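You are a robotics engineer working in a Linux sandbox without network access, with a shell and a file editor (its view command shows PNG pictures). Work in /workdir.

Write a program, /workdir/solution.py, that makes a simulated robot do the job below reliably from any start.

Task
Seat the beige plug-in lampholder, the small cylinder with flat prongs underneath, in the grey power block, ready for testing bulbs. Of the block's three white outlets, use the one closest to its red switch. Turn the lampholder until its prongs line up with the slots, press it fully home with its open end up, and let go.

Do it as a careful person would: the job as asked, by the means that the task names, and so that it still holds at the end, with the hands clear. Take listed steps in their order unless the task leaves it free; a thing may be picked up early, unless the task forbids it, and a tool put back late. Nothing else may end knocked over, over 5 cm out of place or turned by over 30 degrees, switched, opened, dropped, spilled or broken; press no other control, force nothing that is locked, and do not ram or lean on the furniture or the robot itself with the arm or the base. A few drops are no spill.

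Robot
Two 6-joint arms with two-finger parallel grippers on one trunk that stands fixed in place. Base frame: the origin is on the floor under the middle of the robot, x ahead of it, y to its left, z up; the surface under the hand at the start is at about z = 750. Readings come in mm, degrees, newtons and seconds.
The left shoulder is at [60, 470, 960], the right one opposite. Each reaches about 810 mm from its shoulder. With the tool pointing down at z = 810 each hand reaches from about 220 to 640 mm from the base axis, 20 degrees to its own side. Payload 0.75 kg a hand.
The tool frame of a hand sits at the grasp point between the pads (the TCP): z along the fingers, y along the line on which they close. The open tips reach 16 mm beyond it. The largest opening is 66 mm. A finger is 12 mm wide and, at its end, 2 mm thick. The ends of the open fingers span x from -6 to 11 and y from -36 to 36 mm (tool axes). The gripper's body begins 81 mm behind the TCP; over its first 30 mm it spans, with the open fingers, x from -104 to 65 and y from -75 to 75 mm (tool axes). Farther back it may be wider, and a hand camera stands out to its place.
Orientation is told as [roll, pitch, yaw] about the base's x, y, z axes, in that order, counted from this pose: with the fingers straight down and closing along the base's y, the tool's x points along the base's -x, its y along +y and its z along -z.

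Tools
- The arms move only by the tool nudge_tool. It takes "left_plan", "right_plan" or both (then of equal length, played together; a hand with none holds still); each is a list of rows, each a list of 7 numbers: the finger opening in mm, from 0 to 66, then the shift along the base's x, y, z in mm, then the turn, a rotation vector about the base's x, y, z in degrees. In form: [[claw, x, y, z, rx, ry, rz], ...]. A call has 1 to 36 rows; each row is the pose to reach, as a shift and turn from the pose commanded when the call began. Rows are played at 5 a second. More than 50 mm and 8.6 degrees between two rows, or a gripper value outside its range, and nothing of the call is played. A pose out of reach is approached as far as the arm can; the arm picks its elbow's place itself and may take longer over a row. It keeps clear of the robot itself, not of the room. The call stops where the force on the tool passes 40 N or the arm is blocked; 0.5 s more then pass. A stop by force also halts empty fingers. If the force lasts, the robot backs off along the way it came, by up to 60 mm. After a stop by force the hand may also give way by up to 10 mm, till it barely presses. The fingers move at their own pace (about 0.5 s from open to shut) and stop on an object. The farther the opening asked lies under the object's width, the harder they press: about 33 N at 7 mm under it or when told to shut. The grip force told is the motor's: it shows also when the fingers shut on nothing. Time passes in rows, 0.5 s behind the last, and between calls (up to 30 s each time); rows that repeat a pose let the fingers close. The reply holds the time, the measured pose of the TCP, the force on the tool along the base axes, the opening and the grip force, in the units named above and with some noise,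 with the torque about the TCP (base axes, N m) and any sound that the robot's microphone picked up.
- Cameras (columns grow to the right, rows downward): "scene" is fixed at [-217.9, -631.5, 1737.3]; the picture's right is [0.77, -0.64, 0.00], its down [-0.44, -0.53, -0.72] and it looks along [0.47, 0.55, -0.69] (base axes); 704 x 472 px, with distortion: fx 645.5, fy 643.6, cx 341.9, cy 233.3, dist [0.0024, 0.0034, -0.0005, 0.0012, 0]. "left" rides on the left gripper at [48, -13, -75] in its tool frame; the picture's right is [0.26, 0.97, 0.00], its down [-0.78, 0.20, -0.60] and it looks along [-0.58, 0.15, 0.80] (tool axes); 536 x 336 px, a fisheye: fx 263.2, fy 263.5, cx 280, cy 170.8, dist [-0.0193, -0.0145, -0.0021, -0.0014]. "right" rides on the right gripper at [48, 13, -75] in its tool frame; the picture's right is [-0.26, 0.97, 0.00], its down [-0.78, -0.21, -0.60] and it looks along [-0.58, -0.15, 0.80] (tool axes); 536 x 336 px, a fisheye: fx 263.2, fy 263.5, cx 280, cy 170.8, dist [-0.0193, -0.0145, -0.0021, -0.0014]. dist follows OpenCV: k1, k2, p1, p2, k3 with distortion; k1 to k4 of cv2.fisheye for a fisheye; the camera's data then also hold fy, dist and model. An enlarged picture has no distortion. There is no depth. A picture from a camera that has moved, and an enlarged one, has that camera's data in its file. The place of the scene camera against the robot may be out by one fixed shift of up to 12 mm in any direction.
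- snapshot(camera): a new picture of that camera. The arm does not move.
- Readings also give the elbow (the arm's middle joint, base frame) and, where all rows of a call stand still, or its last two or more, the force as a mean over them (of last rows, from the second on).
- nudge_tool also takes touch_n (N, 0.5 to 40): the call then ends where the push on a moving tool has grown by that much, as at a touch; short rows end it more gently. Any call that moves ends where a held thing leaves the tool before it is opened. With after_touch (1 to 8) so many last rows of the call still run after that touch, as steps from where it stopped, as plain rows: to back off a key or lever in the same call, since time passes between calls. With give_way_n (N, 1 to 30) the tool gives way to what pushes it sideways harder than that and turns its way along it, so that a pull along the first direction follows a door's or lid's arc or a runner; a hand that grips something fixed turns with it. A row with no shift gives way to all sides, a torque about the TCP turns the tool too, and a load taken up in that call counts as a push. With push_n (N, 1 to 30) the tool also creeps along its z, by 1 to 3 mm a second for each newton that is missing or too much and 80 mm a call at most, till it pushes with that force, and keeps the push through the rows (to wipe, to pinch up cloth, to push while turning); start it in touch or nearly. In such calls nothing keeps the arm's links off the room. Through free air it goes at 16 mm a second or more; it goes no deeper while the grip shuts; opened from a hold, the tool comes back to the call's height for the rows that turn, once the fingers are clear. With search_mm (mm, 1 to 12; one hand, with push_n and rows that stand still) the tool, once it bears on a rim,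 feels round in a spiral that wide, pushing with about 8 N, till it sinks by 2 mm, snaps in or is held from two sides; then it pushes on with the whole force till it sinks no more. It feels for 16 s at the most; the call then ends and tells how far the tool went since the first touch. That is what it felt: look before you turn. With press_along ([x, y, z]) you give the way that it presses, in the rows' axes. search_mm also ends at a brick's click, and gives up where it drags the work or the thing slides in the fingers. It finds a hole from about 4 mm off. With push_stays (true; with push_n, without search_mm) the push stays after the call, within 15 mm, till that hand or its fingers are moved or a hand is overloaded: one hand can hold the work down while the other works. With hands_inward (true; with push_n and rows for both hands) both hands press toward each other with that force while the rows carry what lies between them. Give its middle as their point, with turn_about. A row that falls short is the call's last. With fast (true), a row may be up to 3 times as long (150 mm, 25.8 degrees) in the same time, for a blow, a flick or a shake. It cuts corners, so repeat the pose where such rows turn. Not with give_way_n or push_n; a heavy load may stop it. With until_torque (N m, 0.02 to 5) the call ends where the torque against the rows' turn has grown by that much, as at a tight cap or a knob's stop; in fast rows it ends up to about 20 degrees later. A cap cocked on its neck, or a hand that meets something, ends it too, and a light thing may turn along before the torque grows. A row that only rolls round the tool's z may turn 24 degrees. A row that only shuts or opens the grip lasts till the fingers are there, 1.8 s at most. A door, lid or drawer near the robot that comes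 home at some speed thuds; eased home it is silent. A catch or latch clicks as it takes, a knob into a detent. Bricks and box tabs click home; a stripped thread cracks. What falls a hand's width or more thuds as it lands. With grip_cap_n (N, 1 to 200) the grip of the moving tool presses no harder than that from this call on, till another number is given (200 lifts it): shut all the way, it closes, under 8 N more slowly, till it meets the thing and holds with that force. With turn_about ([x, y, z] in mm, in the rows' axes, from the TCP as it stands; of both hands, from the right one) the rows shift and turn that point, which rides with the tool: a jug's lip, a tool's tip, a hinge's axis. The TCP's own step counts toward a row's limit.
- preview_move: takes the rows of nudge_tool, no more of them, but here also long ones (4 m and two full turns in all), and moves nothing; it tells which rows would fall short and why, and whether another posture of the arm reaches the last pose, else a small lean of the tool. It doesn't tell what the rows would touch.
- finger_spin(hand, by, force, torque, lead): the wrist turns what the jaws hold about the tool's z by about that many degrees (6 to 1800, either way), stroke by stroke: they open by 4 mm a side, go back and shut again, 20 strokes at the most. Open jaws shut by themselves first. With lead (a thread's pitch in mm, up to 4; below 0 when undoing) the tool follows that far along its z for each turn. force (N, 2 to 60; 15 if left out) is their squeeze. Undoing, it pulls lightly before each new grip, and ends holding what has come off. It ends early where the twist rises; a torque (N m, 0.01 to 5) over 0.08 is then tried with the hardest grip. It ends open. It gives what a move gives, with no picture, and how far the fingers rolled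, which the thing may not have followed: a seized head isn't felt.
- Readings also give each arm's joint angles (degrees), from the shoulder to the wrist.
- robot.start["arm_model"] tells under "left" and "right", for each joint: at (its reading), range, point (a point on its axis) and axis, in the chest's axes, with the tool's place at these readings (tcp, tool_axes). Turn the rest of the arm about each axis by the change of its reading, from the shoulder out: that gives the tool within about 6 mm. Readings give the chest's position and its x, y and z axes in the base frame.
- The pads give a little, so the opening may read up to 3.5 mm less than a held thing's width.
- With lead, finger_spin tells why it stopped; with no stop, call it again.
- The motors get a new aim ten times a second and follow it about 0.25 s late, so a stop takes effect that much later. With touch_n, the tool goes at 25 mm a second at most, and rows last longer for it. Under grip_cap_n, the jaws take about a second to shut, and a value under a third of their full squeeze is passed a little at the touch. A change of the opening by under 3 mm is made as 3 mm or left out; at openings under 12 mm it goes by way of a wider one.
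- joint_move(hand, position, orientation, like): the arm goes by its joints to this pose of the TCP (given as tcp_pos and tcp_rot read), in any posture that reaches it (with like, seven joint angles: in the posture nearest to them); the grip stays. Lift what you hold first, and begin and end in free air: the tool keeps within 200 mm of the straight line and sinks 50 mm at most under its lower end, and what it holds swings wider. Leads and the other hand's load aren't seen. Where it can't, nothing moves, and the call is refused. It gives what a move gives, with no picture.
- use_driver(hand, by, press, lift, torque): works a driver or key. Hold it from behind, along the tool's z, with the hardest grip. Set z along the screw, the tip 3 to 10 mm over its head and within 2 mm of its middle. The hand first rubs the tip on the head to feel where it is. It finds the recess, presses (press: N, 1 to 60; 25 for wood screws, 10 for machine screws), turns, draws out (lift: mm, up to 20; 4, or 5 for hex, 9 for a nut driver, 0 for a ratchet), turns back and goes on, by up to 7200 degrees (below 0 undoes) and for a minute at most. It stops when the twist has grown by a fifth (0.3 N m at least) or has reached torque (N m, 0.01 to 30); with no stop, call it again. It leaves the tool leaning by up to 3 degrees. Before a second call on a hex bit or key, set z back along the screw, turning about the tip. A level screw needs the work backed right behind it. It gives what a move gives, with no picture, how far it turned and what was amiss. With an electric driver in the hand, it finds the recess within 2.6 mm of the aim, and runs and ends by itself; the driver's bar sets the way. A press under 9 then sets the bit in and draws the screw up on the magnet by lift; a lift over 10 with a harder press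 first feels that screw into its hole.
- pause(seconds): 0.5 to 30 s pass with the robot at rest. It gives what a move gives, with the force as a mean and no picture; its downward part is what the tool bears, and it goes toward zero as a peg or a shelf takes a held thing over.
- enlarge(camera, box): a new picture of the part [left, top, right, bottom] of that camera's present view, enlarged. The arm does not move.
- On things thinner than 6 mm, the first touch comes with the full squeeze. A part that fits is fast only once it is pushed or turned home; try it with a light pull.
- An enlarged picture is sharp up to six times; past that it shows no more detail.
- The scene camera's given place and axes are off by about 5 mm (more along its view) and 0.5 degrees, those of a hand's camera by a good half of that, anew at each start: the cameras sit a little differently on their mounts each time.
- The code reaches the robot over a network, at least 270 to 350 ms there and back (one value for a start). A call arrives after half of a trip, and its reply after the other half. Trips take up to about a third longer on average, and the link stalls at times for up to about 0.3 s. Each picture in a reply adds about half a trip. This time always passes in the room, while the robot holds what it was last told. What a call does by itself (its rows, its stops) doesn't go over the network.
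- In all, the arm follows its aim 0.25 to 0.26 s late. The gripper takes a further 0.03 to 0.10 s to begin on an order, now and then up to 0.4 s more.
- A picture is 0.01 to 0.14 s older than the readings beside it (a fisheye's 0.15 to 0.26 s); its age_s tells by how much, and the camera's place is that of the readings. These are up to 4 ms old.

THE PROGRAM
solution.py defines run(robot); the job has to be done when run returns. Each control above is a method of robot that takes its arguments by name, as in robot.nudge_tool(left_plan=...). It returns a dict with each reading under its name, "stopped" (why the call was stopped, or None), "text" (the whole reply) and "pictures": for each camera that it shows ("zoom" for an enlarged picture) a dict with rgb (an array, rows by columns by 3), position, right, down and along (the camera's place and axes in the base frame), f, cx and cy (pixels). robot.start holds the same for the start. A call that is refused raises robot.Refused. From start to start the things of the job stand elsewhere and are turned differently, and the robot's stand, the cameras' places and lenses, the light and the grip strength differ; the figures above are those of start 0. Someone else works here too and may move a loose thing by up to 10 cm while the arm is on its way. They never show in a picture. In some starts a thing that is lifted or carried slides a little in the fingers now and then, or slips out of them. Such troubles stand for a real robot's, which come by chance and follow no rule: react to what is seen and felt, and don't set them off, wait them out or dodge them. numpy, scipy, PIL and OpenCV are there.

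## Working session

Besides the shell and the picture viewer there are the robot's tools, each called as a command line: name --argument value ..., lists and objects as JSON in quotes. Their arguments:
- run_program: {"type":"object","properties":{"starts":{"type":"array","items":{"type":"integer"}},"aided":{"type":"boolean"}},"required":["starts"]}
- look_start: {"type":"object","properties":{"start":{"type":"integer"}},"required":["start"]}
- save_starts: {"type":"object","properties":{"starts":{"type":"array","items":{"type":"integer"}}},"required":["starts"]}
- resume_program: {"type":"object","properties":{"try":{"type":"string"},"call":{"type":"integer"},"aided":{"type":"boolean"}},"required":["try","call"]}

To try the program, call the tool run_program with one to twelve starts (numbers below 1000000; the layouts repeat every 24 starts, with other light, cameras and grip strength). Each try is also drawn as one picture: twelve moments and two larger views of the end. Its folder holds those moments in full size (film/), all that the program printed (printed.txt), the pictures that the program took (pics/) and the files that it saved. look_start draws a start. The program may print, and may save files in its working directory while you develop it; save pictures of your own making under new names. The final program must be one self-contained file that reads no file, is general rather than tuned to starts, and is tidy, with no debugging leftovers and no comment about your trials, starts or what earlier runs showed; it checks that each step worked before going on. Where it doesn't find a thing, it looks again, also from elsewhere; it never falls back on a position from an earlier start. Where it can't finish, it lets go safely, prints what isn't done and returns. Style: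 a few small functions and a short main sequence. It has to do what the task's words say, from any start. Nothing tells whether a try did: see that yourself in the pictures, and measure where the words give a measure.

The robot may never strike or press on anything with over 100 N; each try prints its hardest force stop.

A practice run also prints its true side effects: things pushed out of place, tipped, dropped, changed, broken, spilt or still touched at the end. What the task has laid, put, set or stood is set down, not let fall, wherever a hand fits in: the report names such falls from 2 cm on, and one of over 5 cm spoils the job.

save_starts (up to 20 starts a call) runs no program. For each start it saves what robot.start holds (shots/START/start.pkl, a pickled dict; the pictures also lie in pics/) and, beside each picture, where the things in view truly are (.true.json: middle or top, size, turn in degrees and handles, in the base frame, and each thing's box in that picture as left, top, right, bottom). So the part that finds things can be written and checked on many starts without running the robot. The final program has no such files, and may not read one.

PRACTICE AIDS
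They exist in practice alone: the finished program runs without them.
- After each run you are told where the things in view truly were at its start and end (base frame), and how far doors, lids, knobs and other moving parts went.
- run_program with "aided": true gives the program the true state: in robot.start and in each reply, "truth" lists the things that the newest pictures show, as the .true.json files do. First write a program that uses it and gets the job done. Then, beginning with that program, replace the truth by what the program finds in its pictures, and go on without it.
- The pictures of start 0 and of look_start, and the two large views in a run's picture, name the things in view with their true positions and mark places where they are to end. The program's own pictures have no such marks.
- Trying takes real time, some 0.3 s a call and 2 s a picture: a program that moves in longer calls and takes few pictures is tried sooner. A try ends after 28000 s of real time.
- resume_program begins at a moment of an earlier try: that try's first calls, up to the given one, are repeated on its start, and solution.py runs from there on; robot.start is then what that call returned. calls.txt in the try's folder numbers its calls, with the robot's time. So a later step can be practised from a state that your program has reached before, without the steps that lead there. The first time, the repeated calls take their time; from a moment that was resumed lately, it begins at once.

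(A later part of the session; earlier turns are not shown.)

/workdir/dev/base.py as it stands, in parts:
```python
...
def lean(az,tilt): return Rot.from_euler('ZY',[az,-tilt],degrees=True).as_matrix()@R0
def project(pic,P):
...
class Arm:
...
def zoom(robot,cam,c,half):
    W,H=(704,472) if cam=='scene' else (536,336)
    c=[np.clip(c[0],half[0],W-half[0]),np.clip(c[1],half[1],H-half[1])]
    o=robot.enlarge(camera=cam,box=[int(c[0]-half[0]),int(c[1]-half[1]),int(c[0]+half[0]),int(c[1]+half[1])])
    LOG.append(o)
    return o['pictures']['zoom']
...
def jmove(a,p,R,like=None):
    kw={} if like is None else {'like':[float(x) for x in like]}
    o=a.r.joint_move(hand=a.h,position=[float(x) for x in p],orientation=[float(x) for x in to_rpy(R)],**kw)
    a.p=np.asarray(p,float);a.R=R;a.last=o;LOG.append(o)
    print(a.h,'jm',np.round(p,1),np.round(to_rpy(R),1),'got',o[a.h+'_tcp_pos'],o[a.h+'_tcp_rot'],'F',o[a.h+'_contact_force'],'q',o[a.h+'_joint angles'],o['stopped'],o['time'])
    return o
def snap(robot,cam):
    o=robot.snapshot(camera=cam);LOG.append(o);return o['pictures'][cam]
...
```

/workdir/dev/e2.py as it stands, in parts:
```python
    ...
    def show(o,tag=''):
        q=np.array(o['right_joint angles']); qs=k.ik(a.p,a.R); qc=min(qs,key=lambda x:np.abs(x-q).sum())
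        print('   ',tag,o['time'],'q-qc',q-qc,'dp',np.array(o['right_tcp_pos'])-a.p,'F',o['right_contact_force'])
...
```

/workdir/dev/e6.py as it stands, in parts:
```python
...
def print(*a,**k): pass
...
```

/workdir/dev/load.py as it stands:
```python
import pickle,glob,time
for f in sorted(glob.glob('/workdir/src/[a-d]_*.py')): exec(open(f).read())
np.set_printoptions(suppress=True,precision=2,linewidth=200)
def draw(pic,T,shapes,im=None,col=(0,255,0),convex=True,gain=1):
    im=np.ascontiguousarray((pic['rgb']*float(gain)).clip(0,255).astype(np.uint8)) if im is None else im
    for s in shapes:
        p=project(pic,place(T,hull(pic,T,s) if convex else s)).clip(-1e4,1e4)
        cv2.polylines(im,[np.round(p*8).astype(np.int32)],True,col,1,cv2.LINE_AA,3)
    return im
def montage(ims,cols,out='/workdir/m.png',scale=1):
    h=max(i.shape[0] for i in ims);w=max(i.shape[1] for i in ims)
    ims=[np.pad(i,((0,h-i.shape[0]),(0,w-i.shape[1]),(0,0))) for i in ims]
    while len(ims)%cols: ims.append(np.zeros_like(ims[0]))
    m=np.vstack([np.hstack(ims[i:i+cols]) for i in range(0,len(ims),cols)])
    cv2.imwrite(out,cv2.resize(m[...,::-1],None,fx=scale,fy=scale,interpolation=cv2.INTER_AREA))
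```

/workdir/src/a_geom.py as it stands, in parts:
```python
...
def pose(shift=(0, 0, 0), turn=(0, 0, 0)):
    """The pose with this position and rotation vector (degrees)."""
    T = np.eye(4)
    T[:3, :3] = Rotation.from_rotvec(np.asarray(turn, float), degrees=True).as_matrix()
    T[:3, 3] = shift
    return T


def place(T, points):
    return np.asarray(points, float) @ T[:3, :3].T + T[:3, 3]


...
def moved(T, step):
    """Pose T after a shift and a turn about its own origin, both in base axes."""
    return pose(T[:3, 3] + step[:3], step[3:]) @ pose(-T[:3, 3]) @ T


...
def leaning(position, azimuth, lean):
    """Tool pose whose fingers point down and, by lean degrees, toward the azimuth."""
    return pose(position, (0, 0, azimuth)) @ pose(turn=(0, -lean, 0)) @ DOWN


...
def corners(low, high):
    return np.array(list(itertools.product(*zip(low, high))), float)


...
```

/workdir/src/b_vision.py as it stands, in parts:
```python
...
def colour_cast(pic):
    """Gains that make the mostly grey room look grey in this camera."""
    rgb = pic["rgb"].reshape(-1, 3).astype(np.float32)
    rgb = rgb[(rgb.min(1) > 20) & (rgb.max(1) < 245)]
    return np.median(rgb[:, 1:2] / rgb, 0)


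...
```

View /workdir/m.png

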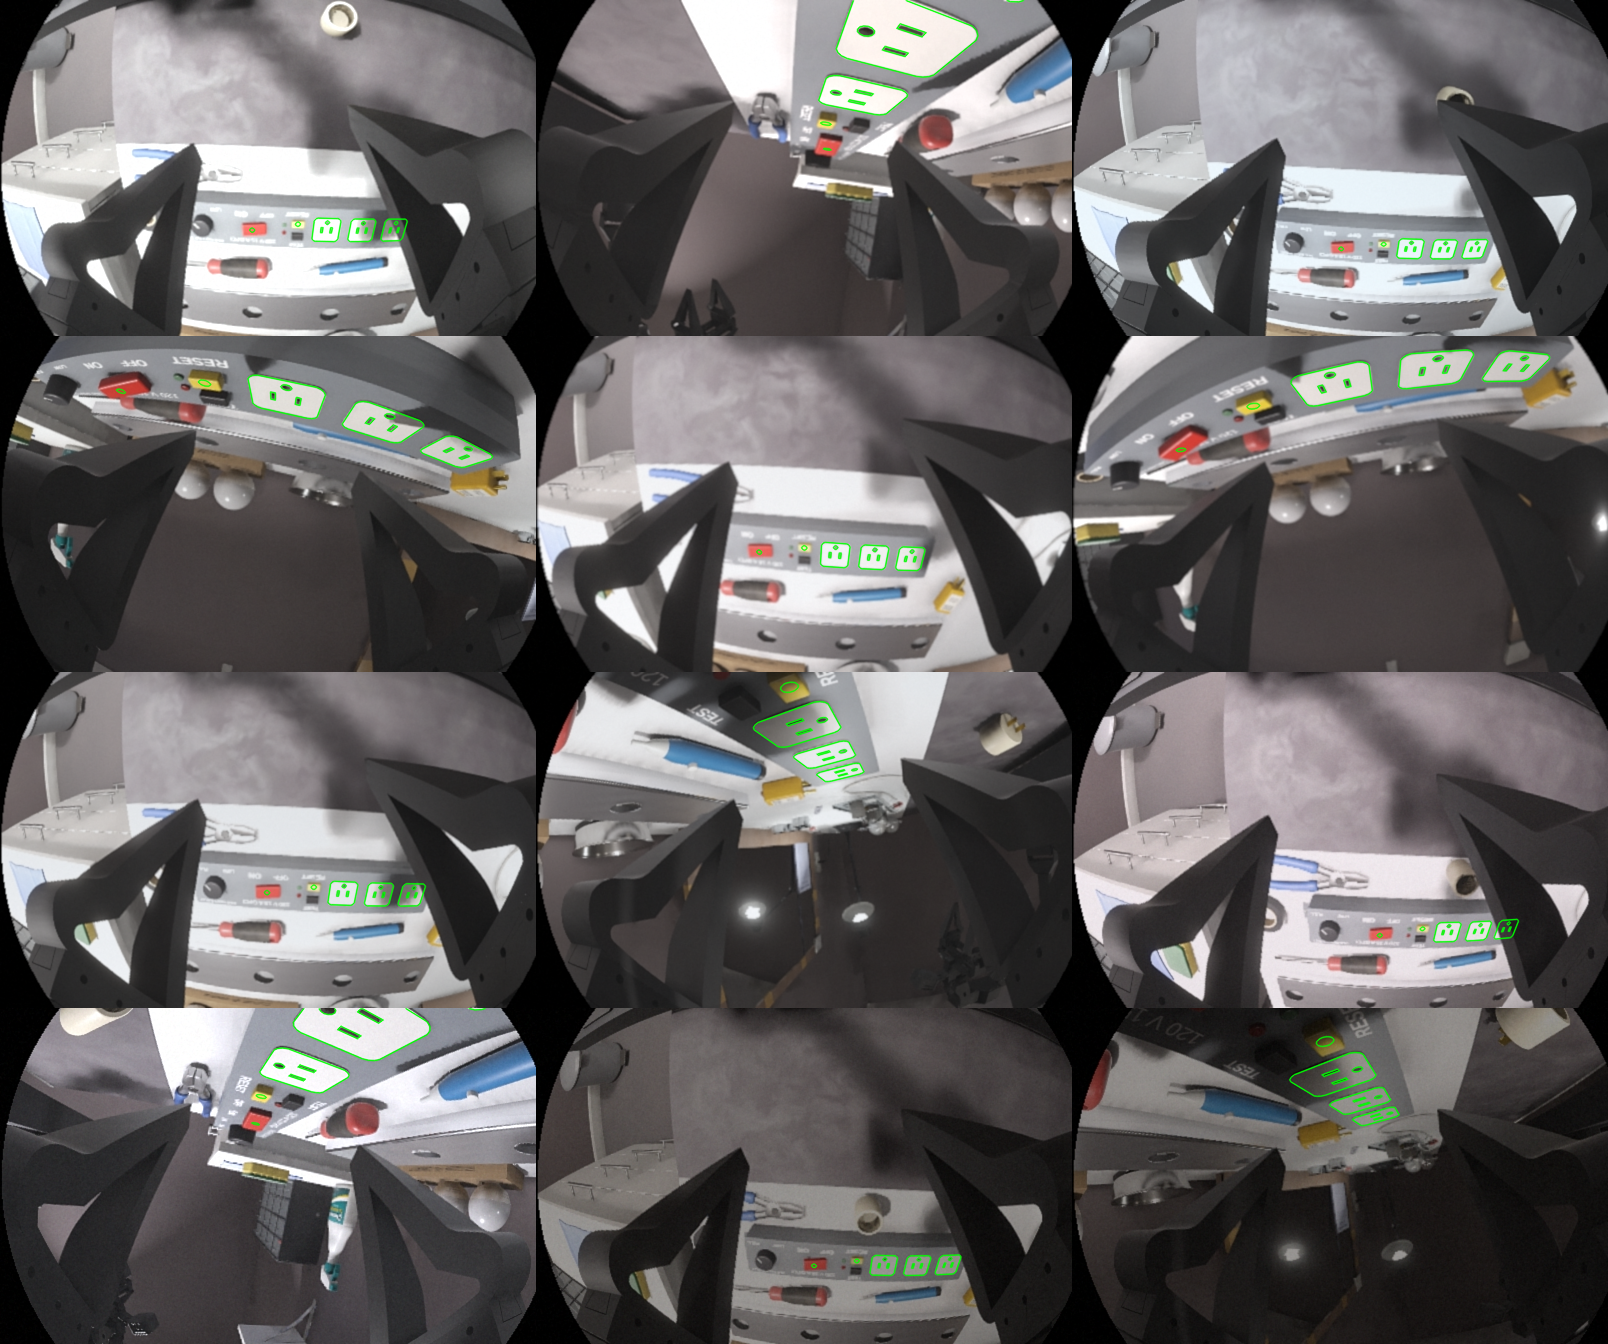

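```bash
cd /workdir && cat > dev/e8.py <<'EOF'
def run(robot):
    A={h:Arm(robot,h) for h in ['left','right']}
    jmove(A['left'],[400,150,900],lean(-90,53),None)
    jmove(A['right'],[440,-40,880],lean(0,53),None)
    D=[snap(robot,'left')];D.append(zoom(robot,'left',project(D[0],[380,-40,900]),(130,130)));T=[(A['right'].last['right_tcp_pos'],A['right'].last['right_tcp_rot'])]
    jmove(A['right'],[380,-110,900],lean(90,53),None)
    D.append(snap(robot,'left'));D.append(zoom(robot,'left',project(D[2],[380,-130,920]),(100,100)));T.append((A['right'].last['right_tcp_pos'],A['right'].last['right_tcp_rot']))
    pickle.dump((D,T),open('log.pkl','wb'))
EOF
cat dev/base.py dev/e8.py > solution.py
```

```text
(no output)
```

run_program --starts '[7]' --aided true

```text
start 7: the program ran to its end; ended at 10 s after 7 calls; force stops 0; side effects: none; picture: runs/013_start7/film.png
truly, at the start (base frame, mm): plug-in lampholder middle [335.0, -16.0, 778.0], turned 94.0 degrees; right bench outlet middle [540.0, -45.0, 781.0], turned -90.0 degrees; reset button middle [530.0, -84.0, 792.0], slid to -0.0 (shut 0.0, open 3.0); power block switch middle [540.0, -142.0, 794.0], turned to -12.0 degrees (shut -12.0, open 12.0); dimmer knob middle [540.0, -213.0, 797.0], turned to 135.0 degrees (shut -135.0, open 135.0); test button middle [550.0, -84.0, 792.0], slid to -0.0 (shut 0.0, open 3.0); pliers middle [483.0, -249.0, 758.0], turned 88.0 degrees; insulating tape middle [550.0, -322.0, 759.0], turned -90.0 degrees; cross screwdriver middle [645.0, -225.0, 765.0], turned -84.0 degrees; battery cap middle [625.0, 73.0, 759.0], turned 99.0 degrees; outlet tester middle [628.0, 159.0, 763.0], turned -107.0 degrees; voltage pen middle [635.0, 0.0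, 759.0], turned 99.0 degrees
truly, at the end (base frame, mm): plug-in lampholder middle [335.0, -16.0, 778.0], turned 94.0 degrees; right bench outlet middle [540.0, -45.0, 781.0], turned -90.0 degrees; reset button middle [530.0, -84.0, 792.0], slid to -0.0 (shut 0.0, open 3.0); power block switch middle [540.0, -142.0, 794.0], turned to -12.0 degrees (shut -12.0, open 12.0); test button middle [550.0, -84.0, 792.0], slid to -0.0 (shut 0.0, open 3.0); dimmer knob middle [540.0, -213.0, 797.0], turned to 135.0 degrees (shut -135.0, open 135.0); pliers middle [483.0, -249.0, 758.0], turned 88.0 degrees; outlet tester middle [628.0, 159.0, 763.0], turned -107.0 degrees; battery cap middle [625.0, 73.0, 759.0], turned 99.0 degrees; insulating tape middle [550.0, -322.0, 759.0], turned -90.0 degrees; voltage pen button middle [638.0, -14.0, 770.0], slid to -0.0 (shut 0.0, open 2.0); voltage pen middle [635.0, 0.0, 759.0], turned 99.0 degrees; cross screwdriver middle [645.0, -225.0, 765.0], turned -84.0 degrees; fourth lampholder middle [579.0, 453.0, 767.0], turned to 0.0 degrees (shut -2.0, open 2.0); chrome cover plate middle [750.0, -80.0, 760.0], turned -90.0 degrees; extension cord middle [492.0, 538.0, 754.0]
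truly, parts that move: reset button slides from 0 (shut) to 3 (open) mm: -0 at the start, -0 to -0 on the way, -0 at the end; power block switch turns from -12 (shut) to 12 (open) degrees: -12 at the start, -12 to -12 on the way, -12 at the end; dimmer knob turns from -135 (shut) to 135 (open) degrees: 135 at the start, 135 to 135 on the way, 135 at the end; test button slides from 0 (shut) to 3 (open) mm: -0 at the start, -0 to -0 on the way, -0 at the end; voltage pen button slides from 0 (shut) to 2 (open) mm: -0 at the start, -0 to -0 on the way, -0 at the end; fourth lampholder turns from -2 (shut) to 2 (open) degrees: 0 at the start, 0 to 0 on the way, 0 at the end
left jm [400 150 900] [  0. -53. -90.] got [399.0, 148.9, 899.3] [-0.1, -52.9, -90.4] F [3.8, -0.9, 5.7] q [25.4, 19.5, 0.0, 113.2, 73.3, 49.0, -117.9] None 3.1
right jm [440 -40 880] [  0. -53.   0.] got [439.7, -43.3, 875.5] [-1.4, -52.3, 0.6] F [-2.7, -6.3, 3.4] q [62.7, 38.0, 0.0, 84.8, -65.4, 51.5, 103.9] None 5.4
right jm [ 380 -110  900] [ -0. -53.  90.] got [378.0, -110.6, 881.0] [2.8, -51.5, 87.3] F [12.6, 9.1, -8.7] q [32.4, 21.7, 0.0, 113.1, -103.0, -43.2, 64.2] None 9.3
```

```bash
cd /workdir && cat > t.py <<'EOF'
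exec(open('dev/load.py').read())
D,TT=pickle.load(open('runs/013_start7/log.pkl','rb'))
ims=[]
for pic,(p,r) in zip([D[1],D[3]],TT):
    T=pose(p);T[:3,:3]=Rotation.from_euler('xyz',r,degrees=True).as_matrix();T=T@DOWN
    im=((pic['rgb']/255.)**.5*255).astype(np.uint8)
    for P in [(0,0,0),(65,0,-62),(65,0,-105),(-104,0,-81),(-104,0,-111),(0,75,-81),(0,-75,-81),(0,0,-200),(48,13,-75)]:
        u=project(pic,place(T,P));cv2.circle(im,tuple(int(x) for x in u),3,(0,255,0),-1)
    ims.append(np.ascontiguousarray(im[::-1,::-1]))
montage(ims,2,scale=1.4)
EOF
python3 t.py
```

```text
(no output)
```

View /workdir/m.png

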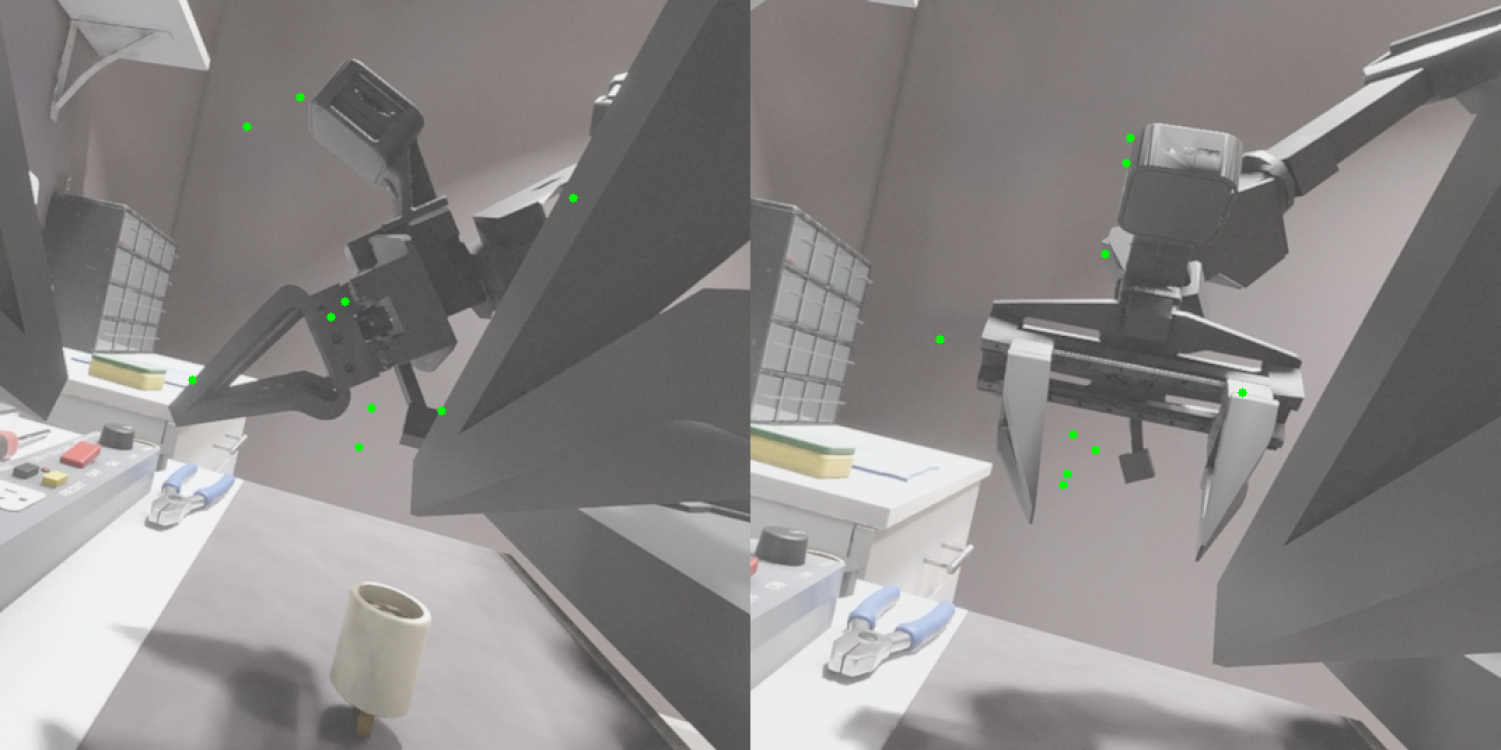

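```bash
cd /workdir && cat > src/e_arm.py <<'EOF'


# ---------------------------------------------------------------- arms

OPEN, SHUT = 66.0, 0.0


class Setback(Exception):
    """A step did not work out; the lampholder has to be found and taken anew."""


class Arm:
    """One arm with its gripper and camera.  It keeps track of the pose last commanded."""

    def __init__(self, robot, name):
        self.robot, self.name, self.side = robot, name, 1 if name == "left" else -1
        model = robot.start["arm_model"][name]
        _, shoulder, _, elbow, _, wrist, _ = np.array(model["point"])
        self.shoulder = shoulder + robot.start["chest position"]
        self.links = norm(elbow - shoulder), norm(wrist - elbow), norm(model["tcp"] - wrist)
        self.bend = np.degrees(np.arccos((elbow - shoulder)[2] / self.links[0])) - model["at"][1]
        self.sign = np.sign(model["axis"][0][2])
        self.limits = np.array(model["range"], float)
        self.read(robot.start)
        self.command, self.claw = self.pose, OPEN
        first = robot.start["pictures"][name]
        self.cast = colour_cast(first)
        self.lens = {key: first[key] for key in ("f", "fy", "cx", "cy", "dist", "model")}
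        self.mount = inv(self.pose) @ camera_pose(first)
        self.picture_size = np.array(first["rgb"].shape[1::-1])

    def read(self, reply):
        turn = Rotation.from_euler("xyz", reply[self.name + "_tcp_rot"], degrees=True)
        self.pose = pose(reply[self.name + "_tcp_pos"], turn.as_rotvec(degrees=True)) @ DOWN
        self.joints = np.array(reply[self.name + "_joint angles"])
        self.width = reply[self.name + "_width"]
        return reply

    def postures(self, T):
        """Both sets of joint angles for a tool pose, each with its margin (degrees) to trouble."""
        upper, fore, hand = self.links
        wrist = T[:3, 3] - hand * T[:3, 2] - self.shoulder
        span = min(norm(wrist), upper + fore - 0.1)
        swing = np.degrees(np.arctan2(wrist[1], wrist[0]))
        rise = np.arcsin(wrist[2] / norm(wrist)) + np.arccos((upper ** 2 + span ** 2 - fore ** 2) / (2 * upper * span))
        lift = 90 - np.degrees(rise) - self.bend
        elbow = 180 - np.degrees(np.arccos((upper ** 2 + fore ** 2 - span ** 2) / (2 * upper * fore))) + self.bend
        forearm = pose(turn=(0, 0, swing)) @ pose(turn=(0, lift + elbow - 90, 0))
        m = (forearm.T @ T @ pose(turn=(0, -90, 0)))[:3, :3]
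        result = []
        for flip in (1, -1):
            roll, pitch, spin = np.degrees([np.arctan2(flip * m[1, 0], -flip * m[2, 0]), flip * np.arccos(m[0, 0]),
                                            np.arctan2(flip * m[0, 1], flip * m[0, 2])])
            q = np.array([self.sign * swing, lift, 0, elbow, self.sign * roll, pitch, self.sign * spin])
            room = np.delete(np.minimum(q - self.limits[:, 0], self.limits[:, 1] - q), 2).min()
            result.append((q, min(room - 4, abs(pitch) - 8, (upper + fore - norm(wrist)) / 2 - 4)))
        return result

    def margin(self, *poses):
        """Margin of the better wrist posture along these tool poses."""
        return np.min([[margin for _, margin in self.postures(T)] for T in poses], 0).max()

    def travel(self, goal, *later):
        """Swing to a pose by the joints, in a posture that also suits the later poses."""
        margins = np.min([[margin for _, margin in self.postures(T)] for T in (goal, *later)], 0)
        costs = [(abs(q - self.joints).max() - 20 * min(margin, 15), q)
                 for (q, _), margin in zip(self.postures(goal), margins)]
        angles = Rotation.from_matrix((goal @ DOWN)[:3, :3]).as_euler("xyz", degrees=True)
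        self.read(self.robot.joint_move(hand=self.name, position=goal[:3, 3].tolist(), orientation=angles.tolist(),
                                        like=min(costs, key=lambda cost: cost[0])[1].tolist()))
        self.command = goal

    def nudge(self, step=np.zeros(6), row_mm=15, rest=1, **options):
        """Shift and turn the commanded pose along a straight line."""
        count = int(np.clip(np.ceil(max(norm(step[:3]) / row_mm, norm(step[3:]) / 5)), 1, 36 - rest))
        rows = [[self.claw, *(step * min(k / count, 1)).tolist()] for k in range(1, count + rest + 1)]
        reply = self.read(self.robot.nudge_tool(**{self.name + "_plan": rows}, **options))
        self.command = moved(self.command, step)
        return reply

    def view(self):
        """The camera's present place and lens, for working out where things will show."""
        T = self.pose @ self.mount
        return dict(self.lens, right=T[:3, 0], down=T[:3, 1], along=T[:3, 2], position=T[:3, 3])

    def snapshot(self):
        return self.robot.snapshot(camera=self.name)["pictures"][self.name]

    def enlarge(self, point, half_mm):
        """An enlarged picture of what lies within half_mm of a point."""
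        view = self.view()
        half = int(np.clip(view["f"] * half_mm / norm(point - view["position"]), 45, self.picture_size.min() // 2))
        middle = np.clip(project(view, point), half, self.picture_size - half).astype(int)
        box = np.r_[middle - half, middle + half].tolist()
        return self.robot.enlarge(camera=self.name, box=box)["pictures"]["zoom"]


def camera_pose(pic):
    T = pose(pic["position"])
    T[:3, :3] = np.transpose([pic["right"], pic["down"], pic["along"]])
    return T
EOF
cat > src/f_plan.py <<'EOF'


# ---------------------------------------------------------------- choosing the grasp

GRIP_HEIGHT, GRIP_SHORT = 28.0, 4.0     # the TCP lies this far up the body and short of its axis
FINGERTIPS = corners((-6, -30, 16), (11, 30, 16))
GRIPPER = np.vstack([corners((-25, -50, -55), (36, 50, -50)), corners((-30, -70, -111), (30, 70, -75)),
                     corners((65, -22, -92), (65, 22, -72)), corners((-104, -24, -120), (-104, 24, -81)),
                     corners((-40, -40, -200), (40, 40, -200))])
STAND = np.array([(-500, -1000, 0), (185, 1000, TABLE_Z + 85)])
BLOCK = np.array([[(-31, -200, -40), (31, 135, 0)], [(-18, -190, 0), (18, -30, 12)]])
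APPROACH = ((60, 60), (50, 22), (22, 8), (0, 0))    # mm back from the grasp and up along the body


def grasp_at(azimuth, lean, back=0.0, up=0.0):
    """Tool pose in the lampholder's frame."""
    return pose(turn=(0, 0, azimuth)) @ leaning((-GRIP_SHORT - back, 0, GRIP_HEIGHT + up), 0, lean)


def box_distance(points, box):
    outside = np.maximum(box[0] - points, points - box[1])
    return (norm(np.maximum(outside, 0), axis=1) + np.minimum(outside.max(1), 0)).min()


def clearance(tool, block):
    """Room (mm) that the gripper has to spare toward table, block and the robot's stand."""
    body, tips = place(tool, GRIPPER), place(tool, FINGERTIPS)
    return min(body[:, 2].min() - TABLE_Z - 12, tips[:, 2].min() - TABLE_Z + 10,
               box_distance(np.vstack([body, tips]), STAND) - 8,
               *(box_distance(place(inv(block), body), box) for box in BLOCK),
               *(box_distance(place(inv(block), tips), box) + 8 for box in BLOCK))


def ease(arm, poses, block):
    """How comfortably an arm passes these tool poses; under 0 it can't."""
    room = min(clearance(T, block) for T in poses)
    return min(room, arm.margin(*poses)) if room > 0 else room


def seating(arm, held, block):
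    """The ease of plugging in what is held so, and the better of the two seated poses."""
    options = [block @ pose(turn=(0, 0, turn)) for turn in (0, 180)]
    return max(((ease(arm, [pose((0, 0, z)) @ seat @ inv(held) for z in (0, 50)], block), seat)
                for seat in options), key=lambda option: option[0])


def choose_grasp(arms, lamp, block, prongs_seen):
    """Arm, azimuth and lean for taking the lampholder, if possible so that it can go straight in."""
    options = []
    for arm, azimuth, lean in itertools.product(arms, range(0, 360, 5), (53, 47, 60, 70, 80)):
        grasp = grasp_at(azimuth, lean)
        if clearance(lamp @ grasp, block) < 0:
            continue
        take = ease(arm, [lamp @ grasp_at(azimuth, lean, *offset) for offset in APPROACH], block)
        if take > 0:
            seat = seating(arm, inv(grasp), block)[0] if prongs_seen else take
            merit = min(take, seat, 20) + 0.05 * (take + seat) + 100 if seat > 2 else min(take, 20)
            options.append((merit - 0.4 * abs(lean - 53), arm, azimuth, lean))
    if not options:
        raise Setback("no arm can reach the lampholder")
    return max(options, key=lambda option: option[0])
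EOF
sed -i 's/\[a-d\]/[a-f]/' dev/load.py
cat > t.py <<'EOF'
exec(open('dev/load.py').read())
import json
class R: pass
for s in range(24):
    r=R();r.start=pickle.load(open(f'shots/{s}/start.pkl','rb'))
    arms=[Arm(r,h) for h in ('left','right')]
    if s<2:
        for a in arms: print(a.joints,a.postures(a.pose)[0],a.bend,a.mount[:3,3])
    T=json.load(open(glob.glob(f'shots/{s}/pics/*scene.true.json')[0]));T=T['things'] if isinstance(T,dict) else T
    for c in ['left','right']:
        t=json.load(open(glob.glob(f'shots/{s}/pics/*{c}.true.json')[0]));T+=t['things'] if isinstance(t,dict) else t
    g=lambda n:[x for x in T if x['name']==n][0]
    try: l=g('plug-in lampholder');O=g('right bench outlet')['centre']
    except IndexError: print(s,'missing');continue
    lamp=pose((*l['centre'][:2],766),(0,0,l['yaw']-90));block=pose((*O[:2],790))
    t=time.time();m,a,az,le=choose_grasp(arms,lamp,block,True)
    G=grasp_at(az,le);se=seating(a,inv(G),block)
    azw=lambda T:round(np.degrees(np.arctan2(T[1,2],T[0,2])))
    print(s,l['centre'][:2],O[:2],round(m,1),a.name,le,azw(lamp@G),azw(se[1]@G),round(se[0],1),round(time.time()-t,1))
EOF
python3 t.py
```

```text
[ 55.3  33.9   0.   46.7   0.  100.4  55.1] (array([ 55.27,  33.82,   0.  ,  46.74,   0.01, 100.3 ,  55.17]), np.float64(10.42718389513027)) 11.231511673587804 [ 47.53 -12.97 -75.05]
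[25.6  4.8  0.  90.8  0.  85.  25.4] (array([25.6 ,  4.78,  0.  , 90.84, -0.06, 84.97, 25.51]), np.float64(37.03424413236665)) 11.228956308487234 [ 47.93  11.09 -74.14]
0 [311.0, -73.0] [490.0, -95.0] 114.3 right 53 146 60 12.8 0.5
[54.1 27.9  0.  55.5  0.1 97.4 53.9] (array([54.08, 27.9 ,  0.  , 55.46, -0.03, 97.36, 53.97]), np.float64(18.2809774327107)) 11.234760162979335 [ 48.2 -12.6 -75.1]
[41.6 11.6  0.  83.7 -0.1 85.4 41.5] (array([41.6 , 11.59,  0.  , 83.82, -0.04, 85.29, 41.5 ]), np.float64(36.70861886974136)) 11.241441793973003 [ 47.23  12.33 -74.3 ]
1 [225.0, -52.0] [490.0, -45.0] 108.7 right 53 177 60 8.5 0.3
2 [229.0, 37.0] [540.0, -95.0] 110.9 right 47 153 70 17.0 0.3
3 [241.0, 167.0] [490.0, 5.0] 119.4 left 53 -139 -80 17.6 0.3
4 [348.0, 67.0] [490.0, -45.0] 113.1 right 53 85 25 11.7 0.6
5 [308.0, 123.0] [490.0, -45.0] 115.9 left 53 -138 -75 14.0 0.5
6 [273.0, -58.0] [490.0, 5.0] 116.6 right 47 145 75 17.0 0.4
7 [335.0, -16.0] [540.0, -45.0] 114.1 right 47 84 80 14.9 0.6
8 [367.0, 94.0] [490.0, -45.0] 115.9 left 53 -114 -75 14.0 0.6
9 [332.0, 71.0] [490.0, 5.0] 115.4 right 47 108 75 17.0 0.6
10 [385.0, 167.0] [490.0, 5.0] 119.6 left 53 -30 -80 17.6 0.5
11 [416.0, 81.0] [540.0, 5.0] 116.4 left 53 -8 -65 14.5 0.5
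12 [452.0, 8.0] [540.0, 5.0] 113.0 right 47 86 65 13.9 0.4
13 [419.0, -23.0] [490.0, -95.0] 116.6 right 47 18 80 17.0 0.4
14 [232.0, 33.0] [490.0, -95.0] 111.6 right 53 142 20 10.5 0.3
15 [375.0, -35.0] [490.0, 5.0] 119.4 left 53 -97 -75 17.6 0.5
16 [461.0, -76.0] [540.0, -45.0] 111.8 right 47 -24 85 12.8 0.4
17 [339.0, 120.0] [490.0, -45.0] 112.5 left 53 -136 -30 10.9 0.5
18 [237.0, -83.0] [490.0, -95.0] 116.5 right 47 164 70 17.0 0.3
19 [375.0, 40.0] [490.0, -95.0] 116.5 right 47 91 75 17.0 0.6
20 [385.0, -8.0] [540.0, 5.0] 116.0 left 53 -35 -65 14.5 0.6
21 [344.0, -108.0] [540.0, -45.0] 110.4 left 53 -94 -65 9.3 0.5
22 [316.0, 99.0] [490.0, -45.0] 115.2 left 53 -154 -75 14.0 0.4
23 [228.0, -120.0] [490.0, -95.0] 110.6 right 53 -171 15 9.6 0.3
```

```bash
cd /workdir && cat > t.py <<'EOF'
exec(open('dev/load.py').read())
import json
class R: pass
r=R();r.start=pickle.load(open(f'shots/0/start.pkl','rb'))
arms=[Arm(r,h) for h in ('left','right')]
LAY=[(311,-73,490,-95),(225,-52,490,-45),(229,37,540,-95),(241,167,490,5),(348,67,490,-45),(308,123,490,-45),(273,-58,490,5),(335,-16,540,-45),(367,94,490,-45),(332,71,490,5),(385,167,490,5),(416,81,540,5),(452,8,540,5),(419,-23,490,-95),(232,33,490,-95),(375,-35,490,5),(461,-76,540,-45),(339,120,490,-45),(237,-83,490,-95),(375,40,490,-95),(385,-8,540,5),(344,-108,540,-45),(316,99,490,-45),(228,-120,490,-95)]
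rng=np.random.default_rng(0)
for mode in ['stand','lie']:
  res=[]
  for i in range(150):
    x,y,ox,oy=LAY[i%24]
    while 1:
        a=rng.uniform(0,7);d=rng.uniform(30,100);p=np.array([x+d*np.cos(a),y+d*np.sin(a)])
        if 215<p[0]<ox-60: break
    block=pose((ox,oy,790));d=rng.uniform(0,360);roll=rng.uniform(0,180)
    lamp=pose((*p,766),(0,0,roll)) if mode=='stand' else pose((*p,767.5),(0,0,d))@pose(turn=(0,90,0))@pose((0,0,-20),(0,0,roll))
    try:
        m,a,az,le=choose_grasp(arms,lamp,block,True);res.append((1 if m>70 else 2,le,m))
        if m<70 and (le>60 or m<2): print(mode,'indirect',p.round(),ox,oy,round(d),le,round(m,1))
    except Setback: res.append((3,0,0));print(mode,'none',p.round(),ox,oy,round(d))
  res=np.array(res);print(mode,[(k,int((res[:,0]==k).sum())) for k in (1,2,3)],[(l,int(((res[:,0]==1)&(res[:,1]==l)).sum())) for l in (47,53,60,70,80)],np.percentile(res[res[:,0]==1,2],[5,25,50]))
EOF
python3 t.py
```

```text
stand [(1, 150), (2, 0), (3, 0)] [(47, 50), (53, 100), (60, 0), (70, 0), (80, 0)] [110.32 112.66 114.7 ]
lie none [247. -12.] 490 -45 163
lie none [221. -12.] 540 -95 272
lie none [ 280. -104.] 490 -95 155
lie none [261. 138.] 490 5 137
lie indirect [ 235. -104.] 490 5 91 60 0.7
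lie none [240. 106.] 490 -95 179
lie indirect [315. -86.] 490 5 162 80 -7.3
lie none [310.  40.] 540 5 182
lie none [ 294. -108.] 540 -45 190
lie none [ 229. -106.] 490 5 226
lie indirect [294.  71.] 490 -45 134 80 -2.7
lie none [247. -21.] 490 -45 188
lie indirect [294.  28.] 540 -95 136 80 -4.0
lie none [261.  29.] 490 5 156
lie indirect [413. 101.] 490 -45 313 70 -4.9
lie indirect [424.  94.] 490 5 288 70 -2.4
lie indirect [418. 146.] 490 5 312 80 -5.2
lie indirect [478. -47.] 540 -45 299 70 -0.3
lie none [260. -23.] 490 -95 129
lie indirect [307.  30.] 490 -95 139 70 -2.2
lie indirect [ 381. -107.] 490 -95 353 80 3.3
lie none [256.  99.] 540 -95 220
lie none [218.  81.] 490 5 103
lie none [244. 183.] 490 -45 163
lie none [ 255. -160.] 490 -95 158
lie none [247.  -8.] 540 -95 177
lie none [257.  80.] 490 5 196
lie indirect [367. -27.] 490 -95 1 70 -1.0
lie indirect [409. -13.] 490 5 45 70 1.8
lie indirect [458. -46.] 540 -45 12 80 -10.0
lie indirect [293. -67.] 490 -95 135 80 -4.6
lie none [ 241. -174.] 490 -95 179
lie [(1, 109), (2, 23), (3, 18)] [(47, 0), (53, 59), (60, 29), (70, 14), (80, 7)] [ 94.28 101.36 106.52]
```

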